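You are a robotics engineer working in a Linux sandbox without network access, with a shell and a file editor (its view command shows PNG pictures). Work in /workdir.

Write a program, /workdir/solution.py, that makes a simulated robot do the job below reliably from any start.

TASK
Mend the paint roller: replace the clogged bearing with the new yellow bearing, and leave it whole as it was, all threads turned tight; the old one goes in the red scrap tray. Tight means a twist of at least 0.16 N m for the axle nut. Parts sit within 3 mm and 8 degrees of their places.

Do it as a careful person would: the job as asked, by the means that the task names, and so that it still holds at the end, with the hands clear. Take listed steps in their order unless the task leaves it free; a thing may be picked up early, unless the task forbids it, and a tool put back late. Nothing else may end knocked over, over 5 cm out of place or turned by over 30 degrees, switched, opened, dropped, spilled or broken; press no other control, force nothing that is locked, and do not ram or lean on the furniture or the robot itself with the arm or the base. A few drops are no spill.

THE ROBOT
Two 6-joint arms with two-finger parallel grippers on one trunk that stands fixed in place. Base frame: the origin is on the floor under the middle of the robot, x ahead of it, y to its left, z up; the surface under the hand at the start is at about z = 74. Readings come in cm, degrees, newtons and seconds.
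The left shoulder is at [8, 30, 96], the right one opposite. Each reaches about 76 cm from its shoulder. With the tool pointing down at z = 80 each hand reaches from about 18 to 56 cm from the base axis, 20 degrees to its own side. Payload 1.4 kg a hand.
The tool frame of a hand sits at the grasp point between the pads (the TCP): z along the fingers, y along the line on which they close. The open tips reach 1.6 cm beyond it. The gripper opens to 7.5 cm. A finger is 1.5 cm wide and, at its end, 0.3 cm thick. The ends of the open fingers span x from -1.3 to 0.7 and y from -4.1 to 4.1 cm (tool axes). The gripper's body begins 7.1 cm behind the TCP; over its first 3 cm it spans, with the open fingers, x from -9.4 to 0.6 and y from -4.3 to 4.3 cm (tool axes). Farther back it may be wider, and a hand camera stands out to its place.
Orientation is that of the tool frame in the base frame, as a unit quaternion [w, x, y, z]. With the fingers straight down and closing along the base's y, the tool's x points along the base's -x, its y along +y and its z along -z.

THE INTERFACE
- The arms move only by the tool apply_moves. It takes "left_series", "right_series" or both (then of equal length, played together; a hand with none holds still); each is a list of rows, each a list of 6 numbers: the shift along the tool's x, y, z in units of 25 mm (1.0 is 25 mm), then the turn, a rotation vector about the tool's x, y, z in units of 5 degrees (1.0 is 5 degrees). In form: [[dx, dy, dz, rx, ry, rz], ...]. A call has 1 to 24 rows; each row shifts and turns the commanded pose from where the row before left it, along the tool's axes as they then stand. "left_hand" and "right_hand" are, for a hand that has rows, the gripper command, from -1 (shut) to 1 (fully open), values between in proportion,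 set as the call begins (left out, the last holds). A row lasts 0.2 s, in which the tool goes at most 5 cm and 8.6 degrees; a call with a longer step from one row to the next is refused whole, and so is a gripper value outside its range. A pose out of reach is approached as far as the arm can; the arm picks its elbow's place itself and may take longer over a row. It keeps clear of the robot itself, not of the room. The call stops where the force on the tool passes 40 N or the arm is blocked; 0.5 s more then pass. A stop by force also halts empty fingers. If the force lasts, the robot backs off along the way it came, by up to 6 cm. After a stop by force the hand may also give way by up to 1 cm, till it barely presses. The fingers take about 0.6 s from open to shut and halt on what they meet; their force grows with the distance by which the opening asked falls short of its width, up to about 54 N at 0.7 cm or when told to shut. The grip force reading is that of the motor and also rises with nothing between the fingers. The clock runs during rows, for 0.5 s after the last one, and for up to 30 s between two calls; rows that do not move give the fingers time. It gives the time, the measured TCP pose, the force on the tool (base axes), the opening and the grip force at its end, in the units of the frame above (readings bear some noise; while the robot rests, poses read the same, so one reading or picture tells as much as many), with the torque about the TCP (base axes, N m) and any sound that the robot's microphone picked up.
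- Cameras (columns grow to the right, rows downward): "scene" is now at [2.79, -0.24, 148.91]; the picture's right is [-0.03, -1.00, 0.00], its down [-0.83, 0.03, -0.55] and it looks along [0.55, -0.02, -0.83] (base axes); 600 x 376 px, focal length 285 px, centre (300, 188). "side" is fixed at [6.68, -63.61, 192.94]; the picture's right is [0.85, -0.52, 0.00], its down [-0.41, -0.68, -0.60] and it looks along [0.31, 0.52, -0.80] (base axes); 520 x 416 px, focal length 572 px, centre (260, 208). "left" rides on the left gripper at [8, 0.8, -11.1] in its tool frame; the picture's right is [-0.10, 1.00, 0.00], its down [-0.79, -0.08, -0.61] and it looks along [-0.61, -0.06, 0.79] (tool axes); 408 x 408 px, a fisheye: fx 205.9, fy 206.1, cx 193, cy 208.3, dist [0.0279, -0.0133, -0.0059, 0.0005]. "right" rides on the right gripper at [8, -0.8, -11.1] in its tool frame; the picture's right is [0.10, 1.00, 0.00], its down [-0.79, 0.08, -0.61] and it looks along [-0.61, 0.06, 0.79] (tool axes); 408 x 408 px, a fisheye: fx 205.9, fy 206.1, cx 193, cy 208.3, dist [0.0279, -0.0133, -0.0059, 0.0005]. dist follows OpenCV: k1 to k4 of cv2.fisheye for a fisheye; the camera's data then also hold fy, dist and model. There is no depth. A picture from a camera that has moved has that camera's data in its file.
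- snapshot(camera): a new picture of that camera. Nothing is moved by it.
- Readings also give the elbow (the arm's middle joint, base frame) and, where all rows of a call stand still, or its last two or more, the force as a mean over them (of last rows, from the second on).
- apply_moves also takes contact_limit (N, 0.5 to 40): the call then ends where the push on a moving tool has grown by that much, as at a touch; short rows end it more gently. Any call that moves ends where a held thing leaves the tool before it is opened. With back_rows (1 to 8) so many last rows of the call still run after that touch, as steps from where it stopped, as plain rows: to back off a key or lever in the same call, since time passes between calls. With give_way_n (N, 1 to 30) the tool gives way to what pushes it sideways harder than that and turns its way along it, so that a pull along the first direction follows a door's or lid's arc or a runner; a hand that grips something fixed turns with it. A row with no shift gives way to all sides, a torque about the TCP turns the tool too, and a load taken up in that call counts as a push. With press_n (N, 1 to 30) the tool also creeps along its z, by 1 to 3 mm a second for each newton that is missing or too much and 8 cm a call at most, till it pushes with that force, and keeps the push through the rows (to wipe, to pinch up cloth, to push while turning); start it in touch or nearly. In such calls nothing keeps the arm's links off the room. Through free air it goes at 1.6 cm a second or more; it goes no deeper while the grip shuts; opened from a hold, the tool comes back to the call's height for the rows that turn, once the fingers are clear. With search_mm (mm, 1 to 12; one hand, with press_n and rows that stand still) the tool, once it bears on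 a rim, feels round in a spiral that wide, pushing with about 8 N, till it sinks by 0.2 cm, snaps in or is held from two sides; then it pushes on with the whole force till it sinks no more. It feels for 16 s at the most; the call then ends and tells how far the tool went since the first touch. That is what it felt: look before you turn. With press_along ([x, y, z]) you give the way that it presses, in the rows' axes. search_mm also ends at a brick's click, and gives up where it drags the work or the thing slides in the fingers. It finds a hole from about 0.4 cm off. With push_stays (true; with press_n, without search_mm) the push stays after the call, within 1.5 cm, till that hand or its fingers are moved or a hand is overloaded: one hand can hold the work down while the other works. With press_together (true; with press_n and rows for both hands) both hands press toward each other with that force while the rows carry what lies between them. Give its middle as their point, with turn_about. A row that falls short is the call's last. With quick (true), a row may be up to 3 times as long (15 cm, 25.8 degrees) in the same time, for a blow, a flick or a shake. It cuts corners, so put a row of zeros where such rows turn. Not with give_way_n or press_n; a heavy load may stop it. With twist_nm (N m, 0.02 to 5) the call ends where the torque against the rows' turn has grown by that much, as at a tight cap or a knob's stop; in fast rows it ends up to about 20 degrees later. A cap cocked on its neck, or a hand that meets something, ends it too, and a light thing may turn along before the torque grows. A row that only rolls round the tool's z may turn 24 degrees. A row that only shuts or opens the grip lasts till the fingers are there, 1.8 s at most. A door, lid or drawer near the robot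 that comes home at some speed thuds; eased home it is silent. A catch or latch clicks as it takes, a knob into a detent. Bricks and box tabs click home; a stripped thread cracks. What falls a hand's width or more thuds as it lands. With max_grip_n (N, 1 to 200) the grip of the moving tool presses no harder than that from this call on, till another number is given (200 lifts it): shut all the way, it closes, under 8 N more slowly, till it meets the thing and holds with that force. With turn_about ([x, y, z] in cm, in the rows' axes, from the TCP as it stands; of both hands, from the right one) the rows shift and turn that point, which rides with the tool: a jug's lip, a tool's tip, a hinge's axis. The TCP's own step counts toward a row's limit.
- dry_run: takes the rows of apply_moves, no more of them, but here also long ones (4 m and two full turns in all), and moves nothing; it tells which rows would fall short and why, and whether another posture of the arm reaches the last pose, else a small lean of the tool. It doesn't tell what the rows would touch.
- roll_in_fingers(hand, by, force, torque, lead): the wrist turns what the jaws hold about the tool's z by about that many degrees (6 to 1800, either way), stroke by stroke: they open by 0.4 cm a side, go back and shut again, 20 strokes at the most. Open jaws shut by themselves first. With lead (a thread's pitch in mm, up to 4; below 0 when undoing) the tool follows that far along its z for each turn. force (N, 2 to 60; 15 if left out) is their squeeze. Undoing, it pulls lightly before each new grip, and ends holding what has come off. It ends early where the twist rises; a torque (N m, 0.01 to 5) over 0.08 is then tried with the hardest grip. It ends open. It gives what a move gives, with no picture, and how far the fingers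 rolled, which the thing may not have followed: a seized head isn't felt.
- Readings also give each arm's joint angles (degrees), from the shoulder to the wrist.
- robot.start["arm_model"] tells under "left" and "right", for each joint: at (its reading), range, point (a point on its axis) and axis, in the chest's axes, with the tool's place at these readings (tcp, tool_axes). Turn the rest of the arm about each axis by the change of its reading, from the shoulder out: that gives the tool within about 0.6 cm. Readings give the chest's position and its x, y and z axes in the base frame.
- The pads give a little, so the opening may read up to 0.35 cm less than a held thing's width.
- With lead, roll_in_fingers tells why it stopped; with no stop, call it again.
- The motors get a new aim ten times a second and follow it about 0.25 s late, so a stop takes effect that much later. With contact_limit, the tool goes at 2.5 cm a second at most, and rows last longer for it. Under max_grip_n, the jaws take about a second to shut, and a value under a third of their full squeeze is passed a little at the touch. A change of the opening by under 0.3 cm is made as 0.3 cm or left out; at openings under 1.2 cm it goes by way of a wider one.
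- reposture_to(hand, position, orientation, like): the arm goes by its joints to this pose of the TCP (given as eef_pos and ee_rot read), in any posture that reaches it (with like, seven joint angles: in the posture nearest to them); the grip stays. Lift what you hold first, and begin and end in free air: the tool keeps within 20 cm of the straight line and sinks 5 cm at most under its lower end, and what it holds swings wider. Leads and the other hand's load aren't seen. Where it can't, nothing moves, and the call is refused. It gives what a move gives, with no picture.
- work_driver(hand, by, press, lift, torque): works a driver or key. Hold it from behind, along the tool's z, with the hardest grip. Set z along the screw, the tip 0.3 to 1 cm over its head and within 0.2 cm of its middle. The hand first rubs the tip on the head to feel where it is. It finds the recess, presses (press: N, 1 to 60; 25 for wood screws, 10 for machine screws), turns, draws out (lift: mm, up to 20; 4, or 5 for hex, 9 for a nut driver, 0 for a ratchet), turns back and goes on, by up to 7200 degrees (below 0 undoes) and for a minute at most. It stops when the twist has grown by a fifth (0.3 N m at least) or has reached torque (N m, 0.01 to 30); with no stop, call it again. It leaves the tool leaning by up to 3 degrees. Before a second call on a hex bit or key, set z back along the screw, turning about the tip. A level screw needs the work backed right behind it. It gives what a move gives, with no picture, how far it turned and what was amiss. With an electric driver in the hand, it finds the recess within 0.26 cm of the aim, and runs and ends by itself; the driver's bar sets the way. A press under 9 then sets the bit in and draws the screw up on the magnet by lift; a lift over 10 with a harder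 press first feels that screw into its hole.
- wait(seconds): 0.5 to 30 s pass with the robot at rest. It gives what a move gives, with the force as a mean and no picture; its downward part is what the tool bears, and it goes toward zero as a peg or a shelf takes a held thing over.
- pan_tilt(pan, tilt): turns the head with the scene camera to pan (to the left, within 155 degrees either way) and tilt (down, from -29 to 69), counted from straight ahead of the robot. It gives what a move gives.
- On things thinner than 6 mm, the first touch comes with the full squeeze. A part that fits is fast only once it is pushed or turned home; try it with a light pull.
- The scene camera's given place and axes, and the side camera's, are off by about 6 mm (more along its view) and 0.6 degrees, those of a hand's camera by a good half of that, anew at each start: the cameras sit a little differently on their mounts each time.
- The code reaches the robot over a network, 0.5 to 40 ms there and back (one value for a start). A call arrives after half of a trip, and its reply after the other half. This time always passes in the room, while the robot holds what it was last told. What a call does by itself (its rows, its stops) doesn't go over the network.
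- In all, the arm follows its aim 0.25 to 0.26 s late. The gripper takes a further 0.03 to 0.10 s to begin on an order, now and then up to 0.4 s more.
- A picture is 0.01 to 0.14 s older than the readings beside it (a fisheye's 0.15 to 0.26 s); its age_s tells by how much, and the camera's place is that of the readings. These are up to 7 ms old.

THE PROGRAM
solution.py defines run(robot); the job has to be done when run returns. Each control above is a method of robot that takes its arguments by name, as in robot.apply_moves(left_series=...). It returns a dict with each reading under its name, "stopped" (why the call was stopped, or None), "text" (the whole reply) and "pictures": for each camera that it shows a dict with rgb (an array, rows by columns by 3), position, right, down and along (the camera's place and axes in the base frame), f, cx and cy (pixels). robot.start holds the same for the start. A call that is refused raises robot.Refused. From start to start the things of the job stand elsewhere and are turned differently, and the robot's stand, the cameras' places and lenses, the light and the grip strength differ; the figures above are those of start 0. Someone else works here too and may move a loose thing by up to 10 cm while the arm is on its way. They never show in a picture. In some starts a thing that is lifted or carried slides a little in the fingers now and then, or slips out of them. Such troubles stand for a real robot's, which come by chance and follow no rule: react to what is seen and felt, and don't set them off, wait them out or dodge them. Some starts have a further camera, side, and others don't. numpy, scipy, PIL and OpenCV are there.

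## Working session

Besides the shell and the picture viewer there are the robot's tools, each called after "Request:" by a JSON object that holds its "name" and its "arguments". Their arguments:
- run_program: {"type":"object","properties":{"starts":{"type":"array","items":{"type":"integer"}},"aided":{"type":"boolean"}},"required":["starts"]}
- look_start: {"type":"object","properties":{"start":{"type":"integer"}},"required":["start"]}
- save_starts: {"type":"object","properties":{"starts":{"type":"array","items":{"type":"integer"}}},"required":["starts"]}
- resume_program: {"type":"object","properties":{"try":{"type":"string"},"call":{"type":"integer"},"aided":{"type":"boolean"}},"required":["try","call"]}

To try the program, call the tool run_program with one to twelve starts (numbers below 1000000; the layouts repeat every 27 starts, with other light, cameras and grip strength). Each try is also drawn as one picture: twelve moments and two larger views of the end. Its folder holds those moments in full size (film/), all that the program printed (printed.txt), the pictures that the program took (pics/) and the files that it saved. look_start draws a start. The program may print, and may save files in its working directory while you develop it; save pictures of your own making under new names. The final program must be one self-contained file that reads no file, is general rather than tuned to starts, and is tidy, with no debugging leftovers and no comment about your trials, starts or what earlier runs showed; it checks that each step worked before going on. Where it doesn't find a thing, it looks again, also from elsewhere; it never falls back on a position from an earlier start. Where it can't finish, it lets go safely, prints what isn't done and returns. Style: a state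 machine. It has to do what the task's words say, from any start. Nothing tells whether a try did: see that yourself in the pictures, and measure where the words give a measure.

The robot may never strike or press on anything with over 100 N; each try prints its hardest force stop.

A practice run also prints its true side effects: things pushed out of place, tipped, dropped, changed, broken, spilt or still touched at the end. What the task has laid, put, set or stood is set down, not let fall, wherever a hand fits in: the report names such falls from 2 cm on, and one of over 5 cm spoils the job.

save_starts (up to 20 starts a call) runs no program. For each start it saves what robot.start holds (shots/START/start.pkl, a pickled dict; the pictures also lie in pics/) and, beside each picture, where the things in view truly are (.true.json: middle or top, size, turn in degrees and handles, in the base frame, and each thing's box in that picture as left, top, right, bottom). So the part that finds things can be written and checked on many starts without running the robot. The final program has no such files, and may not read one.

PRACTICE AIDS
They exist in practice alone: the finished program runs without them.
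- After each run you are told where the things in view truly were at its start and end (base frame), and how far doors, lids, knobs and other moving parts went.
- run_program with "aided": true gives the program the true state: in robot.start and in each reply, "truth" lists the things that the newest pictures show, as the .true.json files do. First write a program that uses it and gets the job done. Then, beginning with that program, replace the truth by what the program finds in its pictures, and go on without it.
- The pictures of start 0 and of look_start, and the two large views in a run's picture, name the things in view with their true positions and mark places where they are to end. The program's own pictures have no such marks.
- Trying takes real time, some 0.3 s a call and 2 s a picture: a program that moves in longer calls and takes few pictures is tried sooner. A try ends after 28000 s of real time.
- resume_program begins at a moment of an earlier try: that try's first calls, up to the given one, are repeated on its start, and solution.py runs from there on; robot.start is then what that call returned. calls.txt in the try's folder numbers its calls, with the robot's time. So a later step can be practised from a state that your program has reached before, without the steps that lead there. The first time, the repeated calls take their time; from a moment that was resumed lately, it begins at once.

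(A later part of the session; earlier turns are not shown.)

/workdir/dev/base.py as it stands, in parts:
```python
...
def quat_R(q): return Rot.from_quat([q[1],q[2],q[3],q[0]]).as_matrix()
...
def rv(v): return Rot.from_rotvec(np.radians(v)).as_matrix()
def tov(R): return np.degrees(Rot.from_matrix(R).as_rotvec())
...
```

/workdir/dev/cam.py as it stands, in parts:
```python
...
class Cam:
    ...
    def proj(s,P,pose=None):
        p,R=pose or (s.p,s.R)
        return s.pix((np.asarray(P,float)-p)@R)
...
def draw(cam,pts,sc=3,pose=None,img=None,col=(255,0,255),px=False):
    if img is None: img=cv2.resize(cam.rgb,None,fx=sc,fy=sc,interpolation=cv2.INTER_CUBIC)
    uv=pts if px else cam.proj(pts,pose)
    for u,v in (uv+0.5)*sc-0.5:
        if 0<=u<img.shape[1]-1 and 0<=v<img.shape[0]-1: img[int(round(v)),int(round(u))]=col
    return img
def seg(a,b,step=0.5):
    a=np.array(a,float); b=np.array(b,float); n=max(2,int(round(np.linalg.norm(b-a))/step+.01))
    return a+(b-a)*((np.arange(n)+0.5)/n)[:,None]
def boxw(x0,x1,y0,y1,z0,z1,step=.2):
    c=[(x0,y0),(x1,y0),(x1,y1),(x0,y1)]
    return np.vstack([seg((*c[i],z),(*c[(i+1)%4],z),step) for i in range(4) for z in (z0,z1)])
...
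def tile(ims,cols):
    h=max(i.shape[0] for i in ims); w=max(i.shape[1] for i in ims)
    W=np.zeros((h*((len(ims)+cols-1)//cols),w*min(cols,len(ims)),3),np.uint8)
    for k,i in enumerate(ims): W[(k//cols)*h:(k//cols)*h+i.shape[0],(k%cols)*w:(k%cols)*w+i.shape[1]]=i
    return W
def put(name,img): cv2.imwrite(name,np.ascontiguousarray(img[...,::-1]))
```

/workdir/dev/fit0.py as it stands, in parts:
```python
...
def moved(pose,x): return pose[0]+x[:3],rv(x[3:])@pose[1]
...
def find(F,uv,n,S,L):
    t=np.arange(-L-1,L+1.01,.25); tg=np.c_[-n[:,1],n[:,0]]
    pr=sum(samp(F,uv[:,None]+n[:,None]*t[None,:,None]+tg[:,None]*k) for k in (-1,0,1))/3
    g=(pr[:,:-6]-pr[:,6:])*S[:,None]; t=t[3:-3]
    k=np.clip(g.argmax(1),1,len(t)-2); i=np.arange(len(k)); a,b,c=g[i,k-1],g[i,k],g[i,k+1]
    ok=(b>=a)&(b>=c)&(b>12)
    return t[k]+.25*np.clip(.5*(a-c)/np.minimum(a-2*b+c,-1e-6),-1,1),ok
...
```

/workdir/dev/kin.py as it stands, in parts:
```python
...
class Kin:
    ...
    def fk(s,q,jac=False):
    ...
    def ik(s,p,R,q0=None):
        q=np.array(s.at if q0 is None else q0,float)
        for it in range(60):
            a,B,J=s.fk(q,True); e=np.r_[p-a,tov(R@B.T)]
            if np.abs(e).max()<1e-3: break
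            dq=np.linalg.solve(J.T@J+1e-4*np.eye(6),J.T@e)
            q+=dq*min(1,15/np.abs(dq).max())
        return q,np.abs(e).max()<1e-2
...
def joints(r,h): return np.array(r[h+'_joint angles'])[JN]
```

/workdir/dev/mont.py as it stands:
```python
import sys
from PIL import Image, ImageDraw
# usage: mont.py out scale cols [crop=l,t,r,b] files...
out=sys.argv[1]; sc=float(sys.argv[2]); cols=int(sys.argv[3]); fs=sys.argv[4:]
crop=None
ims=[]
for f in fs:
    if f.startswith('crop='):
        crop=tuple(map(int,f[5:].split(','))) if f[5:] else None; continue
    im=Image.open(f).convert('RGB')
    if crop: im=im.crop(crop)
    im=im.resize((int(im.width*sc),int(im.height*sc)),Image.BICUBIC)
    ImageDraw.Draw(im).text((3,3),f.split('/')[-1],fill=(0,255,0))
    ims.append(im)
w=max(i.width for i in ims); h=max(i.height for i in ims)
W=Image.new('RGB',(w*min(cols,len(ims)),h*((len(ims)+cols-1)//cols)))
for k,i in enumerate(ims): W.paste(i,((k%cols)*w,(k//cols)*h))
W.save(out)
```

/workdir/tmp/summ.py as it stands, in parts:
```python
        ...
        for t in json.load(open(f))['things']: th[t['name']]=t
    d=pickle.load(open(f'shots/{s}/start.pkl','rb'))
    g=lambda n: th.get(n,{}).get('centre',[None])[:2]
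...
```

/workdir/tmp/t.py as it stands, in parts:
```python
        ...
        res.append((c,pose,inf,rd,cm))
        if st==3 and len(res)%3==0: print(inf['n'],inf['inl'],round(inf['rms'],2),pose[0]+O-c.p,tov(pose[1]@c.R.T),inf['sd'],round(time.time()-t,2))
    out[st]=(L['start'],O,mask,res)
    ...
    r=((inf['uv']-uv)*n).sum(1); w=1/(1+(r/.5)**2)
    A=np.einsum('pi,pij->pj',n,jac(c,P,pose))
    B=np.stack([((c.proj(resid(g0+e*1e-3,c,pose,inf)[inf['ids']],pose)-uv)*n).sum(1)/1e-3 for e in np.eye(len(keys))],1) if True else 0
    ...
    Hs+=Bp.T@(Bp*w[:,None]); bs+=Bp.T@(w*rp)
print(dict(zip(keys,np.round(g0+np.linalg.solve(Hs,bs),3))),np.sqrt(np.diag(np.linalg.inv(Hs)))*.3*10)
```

```bash
cd /workdir; sed -i "s/^G=dict.*/G=dict(px0=-3.5,px1=19.0,pw=4.,ph=.6,bn=-.3,bf=0.,pn=0.3)/; s/n=max(2,int(round(np.linalg.norm(b-a))/XX/" dev/fit0.py; sed -i 's/int(round(np.linalg.norm(b-a))\/step+.01)/int(round(np.linalg.norm(b-a)+.2)\/step+.01)/' dev/cam.py
sed -i "s/^print(dict(zip(keys,np.round/Hs[5,5]+=1e9\nprint(dict(zip(keys,np.round/; s/if st==3 and len(res)%3==0/if 0/" tmp/t.py; python3 tmp/t.py
cat > tmp/k.py <<'E'
for f in ('base','kin','cam','fit0'): exec(open(f'dev/{f}.py').read())
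D=pickle.load(open('tmp/cal.pkl','rb'))
for st,(start,O,mask,res) in D.items():
    K=Kin(start,'left')
    res=[x for x in res if x[2]['inl']>.75*x[2]['n'] and x[2]['sd'][:3].max()<.12]
    rows=[]
    for c,pose,inf,rd,cm in res:
        p=np.array(rd['left_eef_pos']); R=quat_R(rd['left_ee_rot']); q=joints(rd,'left')
        qq,_=K.ik(p,R,q); qc,_=K.ik(*cm['left'],q)
        _,_,J=K.fk(qq,True)
        J=J.copy(); J[:3]+=np.radians(np.cross(J[3:].T,c.p-p)).T
        e=np.r_[pose[0]+O-c.p,tov(pose[1]@c.R.T)]
        rows.append((J,e,R,qq,qc,c,inf,p))
    def fit(feat,name):
        A=[];b=[]
        for J,e,R,q,qc,c,inf,p in rows:
            M=np.zeros((6,6)); M[:3,:3]=R; M[3:,3:]=R
            A.append(np.hstack([M,feat(J,q,qc,p,c)])); b.append(e)
        A=np.array(A); b=np.array(b); w=np.array([1,1,1,.5,.5,.5])
        Af=(A*w[None,:,None]).reshape(-1,A.shape[2]); x=np.linalg.solve(Af.T@Af+1e-3*np.eye(Af.shape[1]),Af.T@(b*w).ravel())
        r=b-A@x
        tc=np.array([ri[:3]+np.radians(np.cross(ri[3:],row[7]-row[5].p)) for ri,row in zip(r,rows)])
        print(st,name,len(rows),'res',r.std(0),'tcp',tc.std(0),'\n    x',x)
        return r
    fit(lambda J,q,qc,p,c:J,'offsets')
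    fit(lambda J,q,qc,p,c:np.hstack([J,np.eye(6)]),'offsets+base')
    fit(lambda J,q,qc,p,c:np.hstack([J,J*(qc-q)]),'offsets+lag')
    def grav(J,q,qc,p,c):
        return np.hstack([J,J*(J[2]-np.mean([r[0][2] for r in rows],0))*5])
    fit(grav,'offsets+grav')
    r=fit(lambda J,q,qc,p,c:np.hstack([J,J*(q-np.mean([r[3] for r in rows],0))/30]),'offsets+lin')
    if st==3:
        for row in rows[:24]:
            J,e,R,q,qc=row[:5]; print(q,np.linalg.solve(J,e),qc-q)
E
python3 tmp/k.py
```

```text
110
{'px0': np.float64(-3.477), 'px1': np.float64(19.061), 'pw': np.float64(3.982), 'ph': np.float64(0.815), 'bn': np.float64(-0.369), 'bf': np.float64(-0.0), 'pn': np.float64(0.538)} [0.03 0.11 0.02 0.1  0.24 0.   0.16]
3 offsets 43 res [0.15 0.18 0.2  0.39 0.26 0.15] tcp [0.13 0.19 0.16] 
    x [-0.07  0.64  0.48 -0.11  0.23  1.04  1.35  0.32 -0.72  1.16  3.72 -0.8 ]
3 offsets+base 43 res [0.11 0.16 0.18 0.31 0.23 0.16] tcp [0.09 0.14 0.15] 
    x [-0.13  0.76  0.33 -0.18  0.19  0.64  0.61 -0.54  0.91  0.79  2.96 -0.79  0.24 -0.63  0.02  0.61 -0.73 -0.95]
3 offsets+lag 43 res [0.15 0.17 0.19 0.39 0.23 0.11] tcp [0.14 0.18 0.16] 
    x [-0.08  0.65  0.42 -0.09  0.23  1.05  1.34  0.35 -0.66  1.06  3.75 -0.79 -0.28 -0.07 -0.06 -0.14 -0.13 -0.03]
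3 offsets+grav 43 res [0.14 0.18 0.19 0.35 0.18 0.15] tcp [0.12 0.17 0.17] 
    x [ 0.03  0.65  0.46 -0.24  1.11  0.99  1.38  0.04 -0.68  0.9   3.38 -0.84  0.   -0.08  0.41 -1.5  -0.75  0.21]
3 offsets+lin 43 res [0.14 0.17 0.18 0.33 0.22 0.18] tcp [0.12 0.14 0.16] 
    x [-0.13  0.59  0.62 -0.19  0.26  0.72  1.34  0.09 -0.72  1.39  3.66 -1.12 -0.3  -0.13 -0.16 -0.55 -0.11  0.06]
[ 15.95  25.32  70.22  75.13  95.08 -36.52] [ 0.96  0.15  1.08 -1.09  3.62 -1.9 ] [ 0.26  1.01 -1.05  0.6   0.62 -0.39]
[ 29.88  29.74  73.85  73.99 100.22 -24.6 ] [ 0.45  0.93 -0.56 -0.04  3.6  -2.5 ] [ 0.05  1.68 -1.25  0.53  0.67  0.11]
[ 27.67  24.2   79.06  61.77 102.87  43.49] [ 0.91  0.54 -0.32  0.9   3.63 -2.43] [ 0.01 -0.79  0.25 -0.4   0.81  0.39]
[25.47 26.32 79.24 61.87 84.43 18.93] [ 0.86  1.01 -1.02  1.17  3.84 -2.5 ] [-0.45  0.98 -1.39  1.1  -0.66 -0.31]
[24.64 26.27 79.36 61.66 84.36 18.34] [ 0.86  0.95 -0.94  1.16  3.86 -2.48] [-0.41  0.96 -0.21  0.17 -0.75 -0.51]
[ 24.8   33.75  62.97  70.86  87.64 -61.92] [ 1.23  2.31 -3.19  1.79  3.7  -1.86] [-0.09  0.73 -0.49  0.05  0.7  -0.63]
[ 24.63  22.16  79.29  73.01  92.14 -80.19] [ 1.72  1.72 -1.45  0.46  3.84 -1.52] [-0.06 -1.18  0.99 -0.15  0.85 -0.32]
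[ 24.18  37.39  56.56  70.11  87.05 -31.96] [ 1.28  1.2  -1.27  0.73  4.07 -2.11] [-0.26  1.3  -1.25  0.01 -0.52  0.4 ]
[17.34 25.51 76.83 62.37 80.63 18.72] [ 0.94  0.83 -0.44  0.81  3.71 -2.45] [-0.25 -0.56 -0.13 -0.41 -0.68  0.43]
[17.16 25.05 78.71 60.97 80.6  18.66] [ 0.89  0.86 -0.44  0.78  3.65 -2.49] [-0.22 -0.86  0.49 -0.73 -0.7   0.34]
[ 25.33  34.64  65.84  69.33 100.67 -34.08] [ 0.66  0.95 -0.71  0.21  3.56 -2.21] [ 0.5   0.52  0.42 -0.4   0.78 -0.34]
[ 19.48  11.47  94.74  49.75 100.33  64.83] [ 1.16  0.46 -0.13  1.05  3.5  -2.04] [-0.12 -0.54  0.11 -0.43  0.59  0.11]
[ 35.34  15.76  88.07  55.64  99.37 -31.9 ] [ 0.71  1.25 -1.03  0.53  3.93 -2.33] [ 0.06  0.59 -0.17  0.2  -0.04 -0.55]
[19.59 20.88 85.31 53.12 90.18 -9.64] [ 0.81  0.59  0.03  0.01  3.51 -2.46] [-0.34  1.2  -1.2   0.23 -0.62  0.15]
[19.87 20.9  85.08 53.09 90.23 -9.15] [ 0.56  0.6   0.02  0.03  3.47 -2.5 ] [-0.11  0.91 -1.32  0.89 -0.49  0.13]
[ 35.26  22.92  82.59  53.45 105.18 -56.49] [ 0.98  1.5  -1.5   0.79  4.01 -2.08] [ 0.07  0.02 -0.23  0.07  0.44 -0.56]
[ 5.14 44.36 49.2  80.5  77.35 -0.55] [ 0.92  0.68  0.08  0.08  3.34 -2.41] [-0.28  1.15 -1.01  0.57 -0.63  0.19]
[ 2.94 21.61 83.22 62.52 87.36 92.74] [ 1.31 -0.46  1.54 -0.05  3.29 -1.66] [ 0.22 -0.82  0.09  0.2   0.77  0.39]
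[24.99 16.33 87.86 52.08 93.55  0.64] [ 0.46  0.87 -0.51  0.6   3.44 -2.49] [ 0.3  -0.91  0.59 -0.58  0.5  -0.75]
[24.53 16.27 87.99 51.91 93.46 -0.52] [ 0.8   0.85 -0.47  0.53  3.51 -2.51] [-0.32 -0.37  0.07 -0.55  0.13 -0.58]
[ 28.44  29.73  70.52  61.82 103.81  13.84] [ 0.64  0.65 -0.71  0.96  3.71 -2.39] [ 0.17  0.65 -0.48  0.63  0.63  0.14]
[ 36.03  21.24  83.41  70.52 104.59 -62.12] [ 1.25  1.54 -0.88  0.04  4.25 -1.67] [ 0.42 -0.74  0.24  0.55  0.92 -0.34]
[ 21.08  33.08  70.1   71.69  98.72 -84.49] [ 2.08  0.78 -0.2  -0.27  4.18 -1.13] [-0.16  1.1  -0.77  0.59 -0.42 -0.55]
[ 21.06  25.2   80.21  74.96  96.3  -68.27] [ 1.74  1.32 -0.61 -0.37  3.98 -1.52] [ 0.12 -1.21  1.42 -0.01 -0.63  0.49]
10 offsets 49 res [0.24 0.24 0.61 0.43 0.66 0.24] tcp [0.27 0.22 0.55] 
    x [ 0.23  0.11 -0.31 -0.31  0.22  0.14  0.21 -0.32  0.59 -0.19  1.1  -0.68]
10 offsets+base 49 res [0.17 0.24 0.61 0.3  0.63 0.24] tcp [0.19 0.21 0.54] 
    x [ 0.21  0.26 -0.91 -0.31  0.1   1.37  0.14  0.14 -1.59  2.67  0.82 -0.01  0.07 -0.05 -1.39 -0.27 -1.13  0.55]
10 offsets+lag 49 res [0.24 0.25 0.6  0.42 0.66 0.18] tcp [0.28 0.21 0.54] 
    x [ 0.23  0.11 -0.32 -0.29  0.25  0.13  0.23 -0.3   0.59 -0.29  1.06 -0.67 -0.25 -0.16  0.05  0.26 -0.29 -0.19]
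10 offsets+grav 49 res [0.24 0.25 0.59 0.38 0.67 0.24] tcp [0.28 0.23 0.53] 
    x [ 0.12  0.08 -0.08 -0.33 -0.88  0.07  0.19 -0.1   0.27  0.68  1.21 -0.76  0.    0.13  0.31  0.08  1.18 -0.79]
10 offsets+lin 49 res [0.24 0.27 0.55 0.47 0.64 0.23] tcp [0.26 0.25 0.5 ] 
    x [ 0.27  0.17 -0.46 -0.34  0.23  0.33  0.23 -0.09  0.61 -0.45  1.09 -0.48 -0.05  0.75  1.06  1.44  0.1  -0.02]
```

```bash
cd /workdir
cat > tmp/t2.py <<'E'
for f in ('base','kin','cam','fit0'): exec(open(f'dev/{f}.py').read())
D=pickle.load(open('tmp/cal.pkl','rb'))
ims=[]
start,O,mask,res=D[3]
for k,P in ((44,(-3.5,-4,0)),(44,(-8,-12,0)),(5,(-7,4,0)),(17,(-5,3,0)),(29,(-5,3,0)),(50,(-3.5,-4,0)),(35,(-3.5,-4,0)),(14,(18,3,0))):
    c,pose,inf,_,_=res[k]
    M=np.vstack([boxw(-8,26,-57,5,-.9,0,.5),boxw(-3.5,19,-4,4,0,.6,.5)])
    im=draw(c,M,8,pose); u,v=np.clip(c.proj(P,pose),25,383).astype(int)*8
    ims.append(im[v-200:v+200,u-200:u+200])
put('tmp/m.png',tile(ims,4))
E
python3 tmp/t2.py
```

```text
(no output)
```

View /workdir/tmp/m.png

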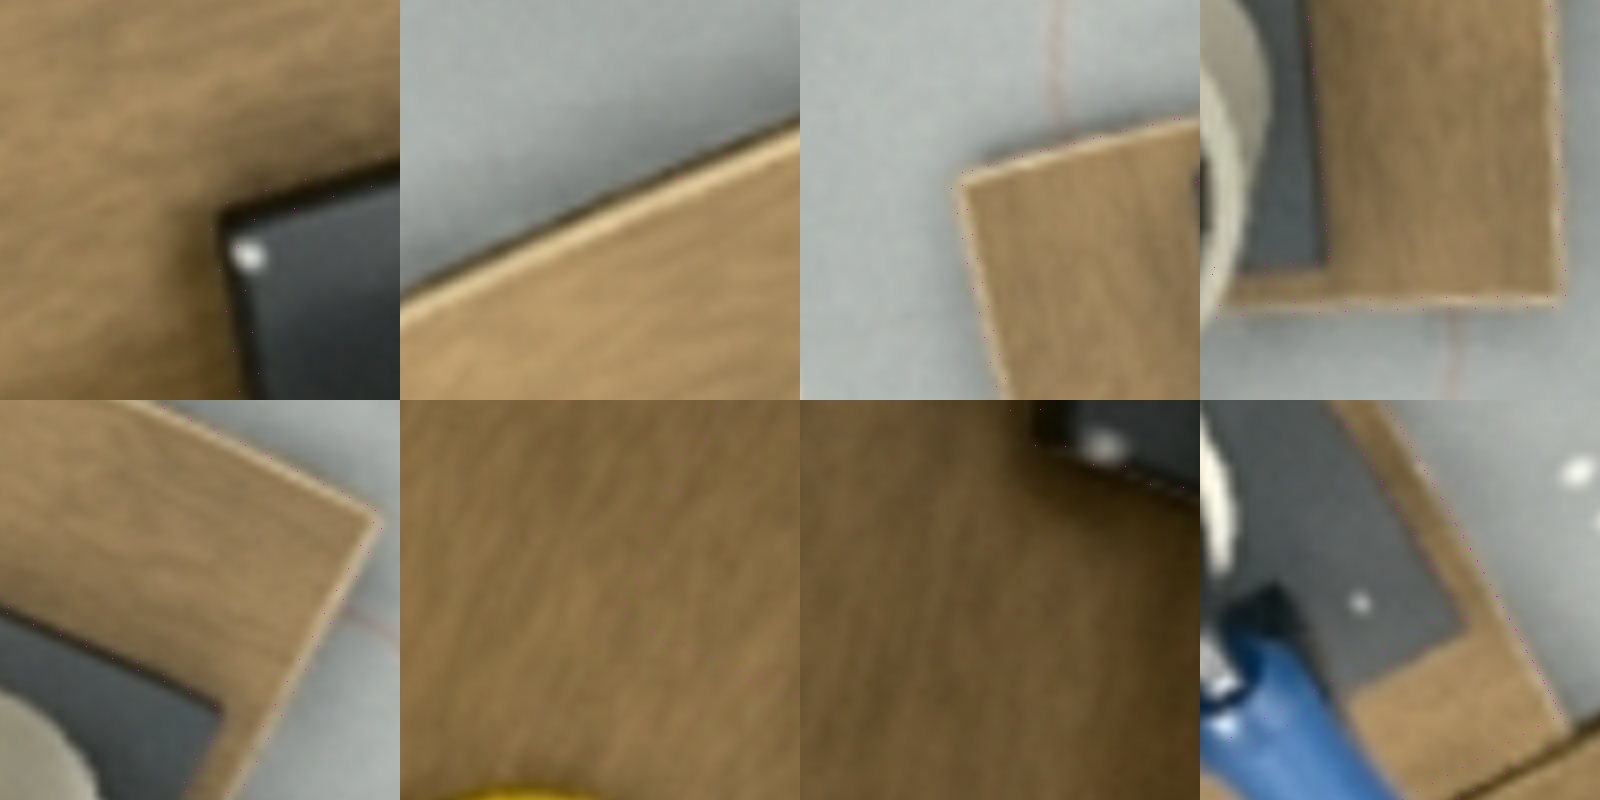

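```bash
cd /workdir; cat > tmp/f.py <<'E'
for f in ('base','kin','cam','fit0'): exec(open(f'dev/{f}.py').read())
ims=[]
for h in ('left','right'):
    A=[];M=[]
    for s in range(40):
        d=pickle.load(open(f'shots/{s}/start.pkl','rb')); c=Cam(d['pictures'][h]); R=quat_R(d[h+'_ee_rot'])
        M.append(np.r_[R.T@(c.p-d[h+'_eef_pos']),tov(R.T@c.R),c.f,c.c,d[h+'_width']])
        A.append(c.rgb.astype(float).mean(2))
    M=np.array(M); print(h,M.mean(0).round(3).tolist(),M.std(0))
    im=(np.array(A)<50).mean(0)*255
    ims.append(cv2.resize(np.dstack([im]*3).astype(np.uint8)[160:330,40:350],None,fx=3,fy=3))
    c.p=M.mean(0)[:3]; c.R=rv(M.mean(0)[3:6])
    b=np.array(A)<50; m=b.mean(0)
    for v in (188,192,196,200,210,220,240,260,275):
        e=np.nonzero(np.diff((m[v,40:350]>.5).astype(int)))[0]+40.5
        out=[]
        if len(e)==4:
            for u,y in ((e[1],-3.75),(e[2],3.75)):
                r=c.R@c.ray([u,v]); out.append(c.p+r*(y-c.p[1])/r[1])
            for u in (e[0],e[3]):
                r=c.R@c.ray([u,v]); out.append(c.p+r*(0.6-c.p[0])/r[0])
        print(v,e,*out)
put('tmp/m.png',tile(ims,2))
E
python3 tmp/f.py
```

```text
left [8.031, 0.797, -11.082, -28.433, -31.387, 91.781, 205.9, 206.1, 192.5, 207.8, 7.5] [0.07 0.04 0.06 0.07 0.06 0.07 0.   0.   0.   0.   0.01]
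188 [245.5 253.5]
192 [134.5 138.5 246.5 257.5] [ 0.65 -3.75  0.79] [0.08 3.75 0.54] [ 0.6  -4.1   0.93] [ 0.6   4.27 -0.31]
196 [131.5 141.5 247.5 260.5] [ 0.06 -3.75  1.16] [-0.01  3.75  0.19] [ 0.6  -4.21  0.44] [ 0.6   4.35 -0.77]
200 [126.5 142.5 247.5 264.5] [-0.28 -3.75  1.12] [-0.29  3.75  0.11] [ 0.6  -4.46  0.  ] [ 0.6   4.49 -1.22]
210 [121.5 142.5 248.5 275.5] [-0.76 -3.75  0.53] [-0.79  3.75 -0.37] [ 0.6  -4.52 -1.09] [ 0.6   4.87 -2.25]
220 [111.5 142.5 248.5 287.5] [-1.21 -3.75 -0.07] [-1.48  3.75 -0.61] [ 0.6  -4.94 -2.03] [ 0.6   5.29 -3.18]
240 [ 94.5 143.5 249.5 309.5] [-2.23 -3.75 -1.1 ] [-2.62  3.75 -1.43] [ 0.6  -5.51 -3.71] [ 0.6   5.95 -4.81]
260 [ 76.5 143.5 251.5 325.5 336.5 337.5 342.5 343.5 345.5]
275 [ 80.5  82.5  88.5 144.5 250.5 312.5 316.5 317.5 331.5]
right [8.043, -0.787, -11.055, -30.551, -27.754, 81.105, 205.9, 206.1, 192.5, 207.8, 7.5] [0.03 0.03 0.02 0.06 0.07 0.06 0.   0.   0.   0.   0.01]
188 [130.5 140.5]
192 [127.5 139.5 245.5 250.5] [-0.09 -3.75  0.83] [0.52 3.75 1.03] [ 0.6  -4.28 -0.26] [0.6  4.1  0.97]
196 [124.5 139.5 243.5 254.5] [-0.38 -3.75  0.76] [0.06 3.75 1.2 ] [ 0.6  -4.36 -0.73] [0.6  4.29 0.5 ]
200 [121.5 138.5 242.5 256.5] [-0.47 -3.75  0.4 ] [-0.29  3.75  1.17] [ 0.6  -4.43 -1.17] [0.6  4.31 0.02]
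210 [110.5 138.5 242.5 263.5] [-1.19 -3.75  0.18] [-0.76  3.75  0.57] [ 0.6  -4.82 -2.2 ] [ 0.6   4.52 -1.05]
220 [ 98.5 136.5 241.5 272.5] [-1.45 -3.75 -0.6 ] [-1.38  3.75  0.16] [ 0.6  -5.24 -3.14] [ 0.6   4.87 -2.  ]
240 [ 76.5 133.5 241.5 290.5] [-2.11 -3.75 -1.88] [-2.23  3.75 -1.06] [ 0.6  -5.91 -4.77] [ 0.6   5.51 -3.67]
260 [ 65.5 131.5 241.5 308.5] [-2.9  -3.75 -2.96] [-3.01  3.75 -2.27] [ 0.6  -5.96 -6.08] [ 0.6   6.13 -5.14]
275 [ 67.5 133.5 241.5 314.5] [-4.39 -3.75 -3.16] [-3.54  3.75 -3.19] [ 0.6  -5.52 -6.85] [ 0.6   6.1  -6.13]
```

```bash
cd /workdir; cat > tmp/f.py <<'E'
for f in ('base','kin','cam','fit0'): exec(open(f'dev/{f}.py').read())
MOUNT={'left':(np.array([8.03,.79,-11.07]),rv([-28.433,-31.387,91.781])),'right':(np.array([8.03,-.79,-11.07]),rv([-30.551,-27.754,81.105]))}
pics=[]
for s in range(40):
    d=pickle.load(open(f'shots/{s}/start.pkl','rb'))
    for h in MOUNT:
        c=Cam(d['pictures'][h]); c.F=cv2.GaussianBlur(np.minimum(c.rgb.astype(np.float32).mean(2),110),(0,0),.7); c.pose=MOUNT[h]; c.h=h; pics.append(c)
IN=np.array([[-.3,0,1.0],[-1.3,0,-.05],[-2.2,0,-1.1],[-3.0,0,-2.3]])
OUT=np.array([[.6,.38,.8],[.6,.75,-1],[.6,1.2,-2.1],[.6,1.75,-3.7],[.6,2.3,-5.]])
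def mdl(IN,OUT):
    P=[];T=[];N=[]
    for sd in (-1,1):
        for L,o in ((IN,-1),(OUT,1)):
            Q=L*[1,sd,1]+[0,3.75*sd,0]
            for a,b in zip(Q[:-1],Q[1:]):
                for t in (np.arange(6)+.5)/6: P.append(a+(b-a)*t); T.append((b-a)/np.linalg.norm(b-a)); N.append([0,o*sd,0])
    return np.array(P),np.array(T),np.array(N,float)
def nrm(cam,P,T,N,pose):
    uv=cam.proj(P,pose); t=cam.proj(P+.01*T,pose)-uv; o=cam.proj(P+.01*N,pose)-uv
    n=np.c_[t[:,1],-t[:,0]]; n/=np.linalg.norm(n,axis=1)[:,None]
    return uv,n*np.sign((n*o).sum(1))[:,None]
pr=np.diag([1/.3**2]*3+[1/.3**2]*3)*.3**2
for rnd in range(8):
    P,T,N=mdl(IN,OUT); X=[]; Hs=0; bs=0; rs=[]
    for c in pics:
        x=np.zeros(6) if rnd==0 else c.x
        for L,k in (((12,4),(8,2),(4,1),(3,.5)) if rnd==0 else ((4,1),(3,.5))):
            pose=moved(MOUNT[c.h],x); uv,n=nrm(c,P,T,N,pose); e,ok=find(c.F,uv,n,-np.ones(len(P)),L)
            A=np.einsum('pi,pij->pj',n,jac(c,P,pose))[ok]; b=e[ok]; dx=np.zeros(6)
            for it in range(8):
                w=1/(1+((b-A@dx)/k)**2); H=A.T@(A*w[:,None])/6+pr; dx=np.linalg.solve(H,A.T@(w*b)/6-pr@x)
            x=x+dx
        c.x=x; X.append(x); r=b-A@dx; rs.append(np.median(abs(r))*1.48)
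        th=np.r_[IN[:,0],OUT[:,1]]
        def f(th):
            I=IN.copy(); O=OUT.copy(); I[:,0]=th[:4]; O[:,1]=th[4:]; return c.proj(mdl(I,O)[0],pose)
        B=np.stack([((f(th+e*1e-3)-uv)*n).sum(1)/1e-3 for e in np.eye(9)],1)[ok]
        w=w/6; Aw=A*w[:,None]; Hi=np.linalg.inv(H); C=B.T@Aw
        Hs=Hs+B.T@(B*w[:,None])-C@Hi@C.T; bs=bs+B.T@(w*r)
    d=np.linalg.solve(Hs,bs); IN[:,0]+=d[:4]; OUT[:,1]+=d[4:]; X=np.array(X)
    print(rnd,np.median(rs).round(2),np.max(rs).round(2),X[::2].mean(0),X[1::2].mean(0),X.std(0))
print(IN.round(3).tolist(),OUT.round(3).tolist()); print(X[6],X[20])
ims=[draw(c,P,3,moved(MOUNT[c.h],c.x),col=(0,255,0))[500:850,150:1050] for c in pics[:6]]
put('tmp/m.png',tile(ims,2))
E
python3 tmp/f.py
```

```text
0 0.5 0.73 [ 0.05  0.04 -0.26  0.05  0.24 -0.05] [ 0.04 -0.02 -0.19 -0.27  0.22  0.16] [0.3  0.22 0.27 0.22 0.07 0.15]
1 0.23 0.44 [-0.16  0.03  0.09 -0.03  0.05  0.02] [-0.17 -0.02  0.17 -0.25  0.    0.07] [0.29 0.21 0.28 0.22 0.1  0.1 ]
2 0.21 0.44 [-0.21  0.02  0.1  -0.06  0.01  0.04] [-0.22 -0.02  0.18 -0.23 -0.03  0.04] [0.29 0.21 0.28 0.21 0.1  0.09]
3 0.21 0.44 [-0.23  0.02  0.08 -0.08  0.    0.04] [-0.24 -0.02  0.17 -0.21 -0.04  0.03] [0.29 0.21 0.28 0.2  0.1  0.09]
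4 0.21 0.4 [-0.24  0.02  0.06 -0.09 -0.01  0.05] [-0.25 -0.02  0.15 -0.2  -0.05  0.03] [0.29 0.21 0.28 0.2  0.1  0.08]
5 0.21 0.43 [-0.25  0.02  0.04 -0.1  -0.01  0.05] [-0.26 -0.01  0.13 -0.2  -0.05  0.02] [0.29 0.21 0.28 0.2  0.1  0.09]
6 0.21 0.43 [-0.25  0.02  0.03 -0.1  -0.01  0.05] [-0.26 -0.01  0.11 -0.19 -0.05  0.02] [0.29 0.21 0.28 0.2  0.1  0.09]
7 0.21 0.42 [-0.26  0.02  0.01 -0.11 -0.02  0.05] [-0.27 -0.01  0.09 -0.19 -0.05  0.02] [0.29 0.21 0.28 0.2  0.1  0.09]
[[-1.036, 0.0, 1.0], [-1.934, 0.0, -0.05], [-2.581, 0.0, -1.1], [-3.338, 0.0, -2.3]] [[0.6, 0.165, 0.8], [0.6, 0.449, -1.0], [0.6, 0.786, -2.1], [0.6, 1.476, -3.7], [0.6, 2.016, -5.0]]
[-0.26  0.47  0.17 -0.03 -0.05 -0.06] [-0.16  0.17 -0.37  0.04  0.15 -0.01]
```

```bash
cd /workdir; cat > tmp/t3.py <<'E'
for f in ('base','kin','cam','fit0'): exec(open(f'dev/{f}.py').read())
D=pickle.load(open('tmp/cal.pkl','rb'))
for st,(start,O,mask,res) in D.items():
    K=Kin(start,'left'); M=[];E=[];E2=[]
    for c,pose,inf,rd,cm in res:
        R=quat_R(rd['left_ee_rot']); M.append(np.r_[R.T@(c.p-rd['left_eef_pos']),tov(R.T@c.R)])
        p,R2=K.fk(joints(rd,'left')); E.append(np.r_[p-rd['left_eef_pos'],tov(R2@R.T)])
    M=np.array(M); print(M.mean(0).round(3).tolist(),M.std(0).round(3).tolist()); print(np.mean(E,0),np.std(E,0))
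for s in range(12):
    d=pickle.load(open(f'shots/{s}/start.pkl','rb'))
    o=[]
    for h in ('left','right'):
        c=Cam(d['pictures'][h]); R=quat_R(d[h+'_ee_rot']); o.append(R.T@(c.p-d[h+'_eef_pos']))
    print(*o)
E
python3 tmp/t3.py
```

```text
[8.001, 0.778, -11.084, -28.429, -31.398, 91.684] [0.035, 0.048, 0.018, 0.057, 0.068, 0.043]
[-0.01  0.01 -0.    0.02  0.02  0.  ] [0.02 0.02 0.03 0.05 0.07 0.06]
[8.015, 0.792, -11.085, -28.426, -31.357, 91.766] [0.023, 0.037, 0.016, 0.066, 0.052, 0.044]
[ 0.01 -0.   -0.01 -0.   -0.   -0.  ] [0.02 0.02 0.02 0.06 0.07 0.06]
[  8.05   0.84 -11.13] [  8.03  -0.8  -11.04]
[  8.03   0.82 -11.11] [  8.04  -0.81 -11.06]
[  8.07   0.81 -11.12] [  8.03  -0.83 -11.06]
[  8.03   0.75 -11.1 ] [  8.05  -0.77 -11.04]
[  8.06   0.86 -11.08] [  8.06  -0.8  -11.07]
[  8.03   0.85 -11.11] [  8.08  -0.82 -11.05]
[  8.13   0.8  -11.09] [  8.02  -0.81 -11.01]
[  7.99   0.72 -11.11] [  8.04  -0.78 -11.07]
[  7.96   0.85 -11.09] [  8.05  -0.8  -11.08]
[  8.06   0.8  -11.08] [  8.02  -0.78 -11.04]
[  7.99   0.73 -11.1 ] [  8.02  -0.77 -11.07]
[  8.05   0.81 -11.08] [  8.    -0.81 -11.04]
```

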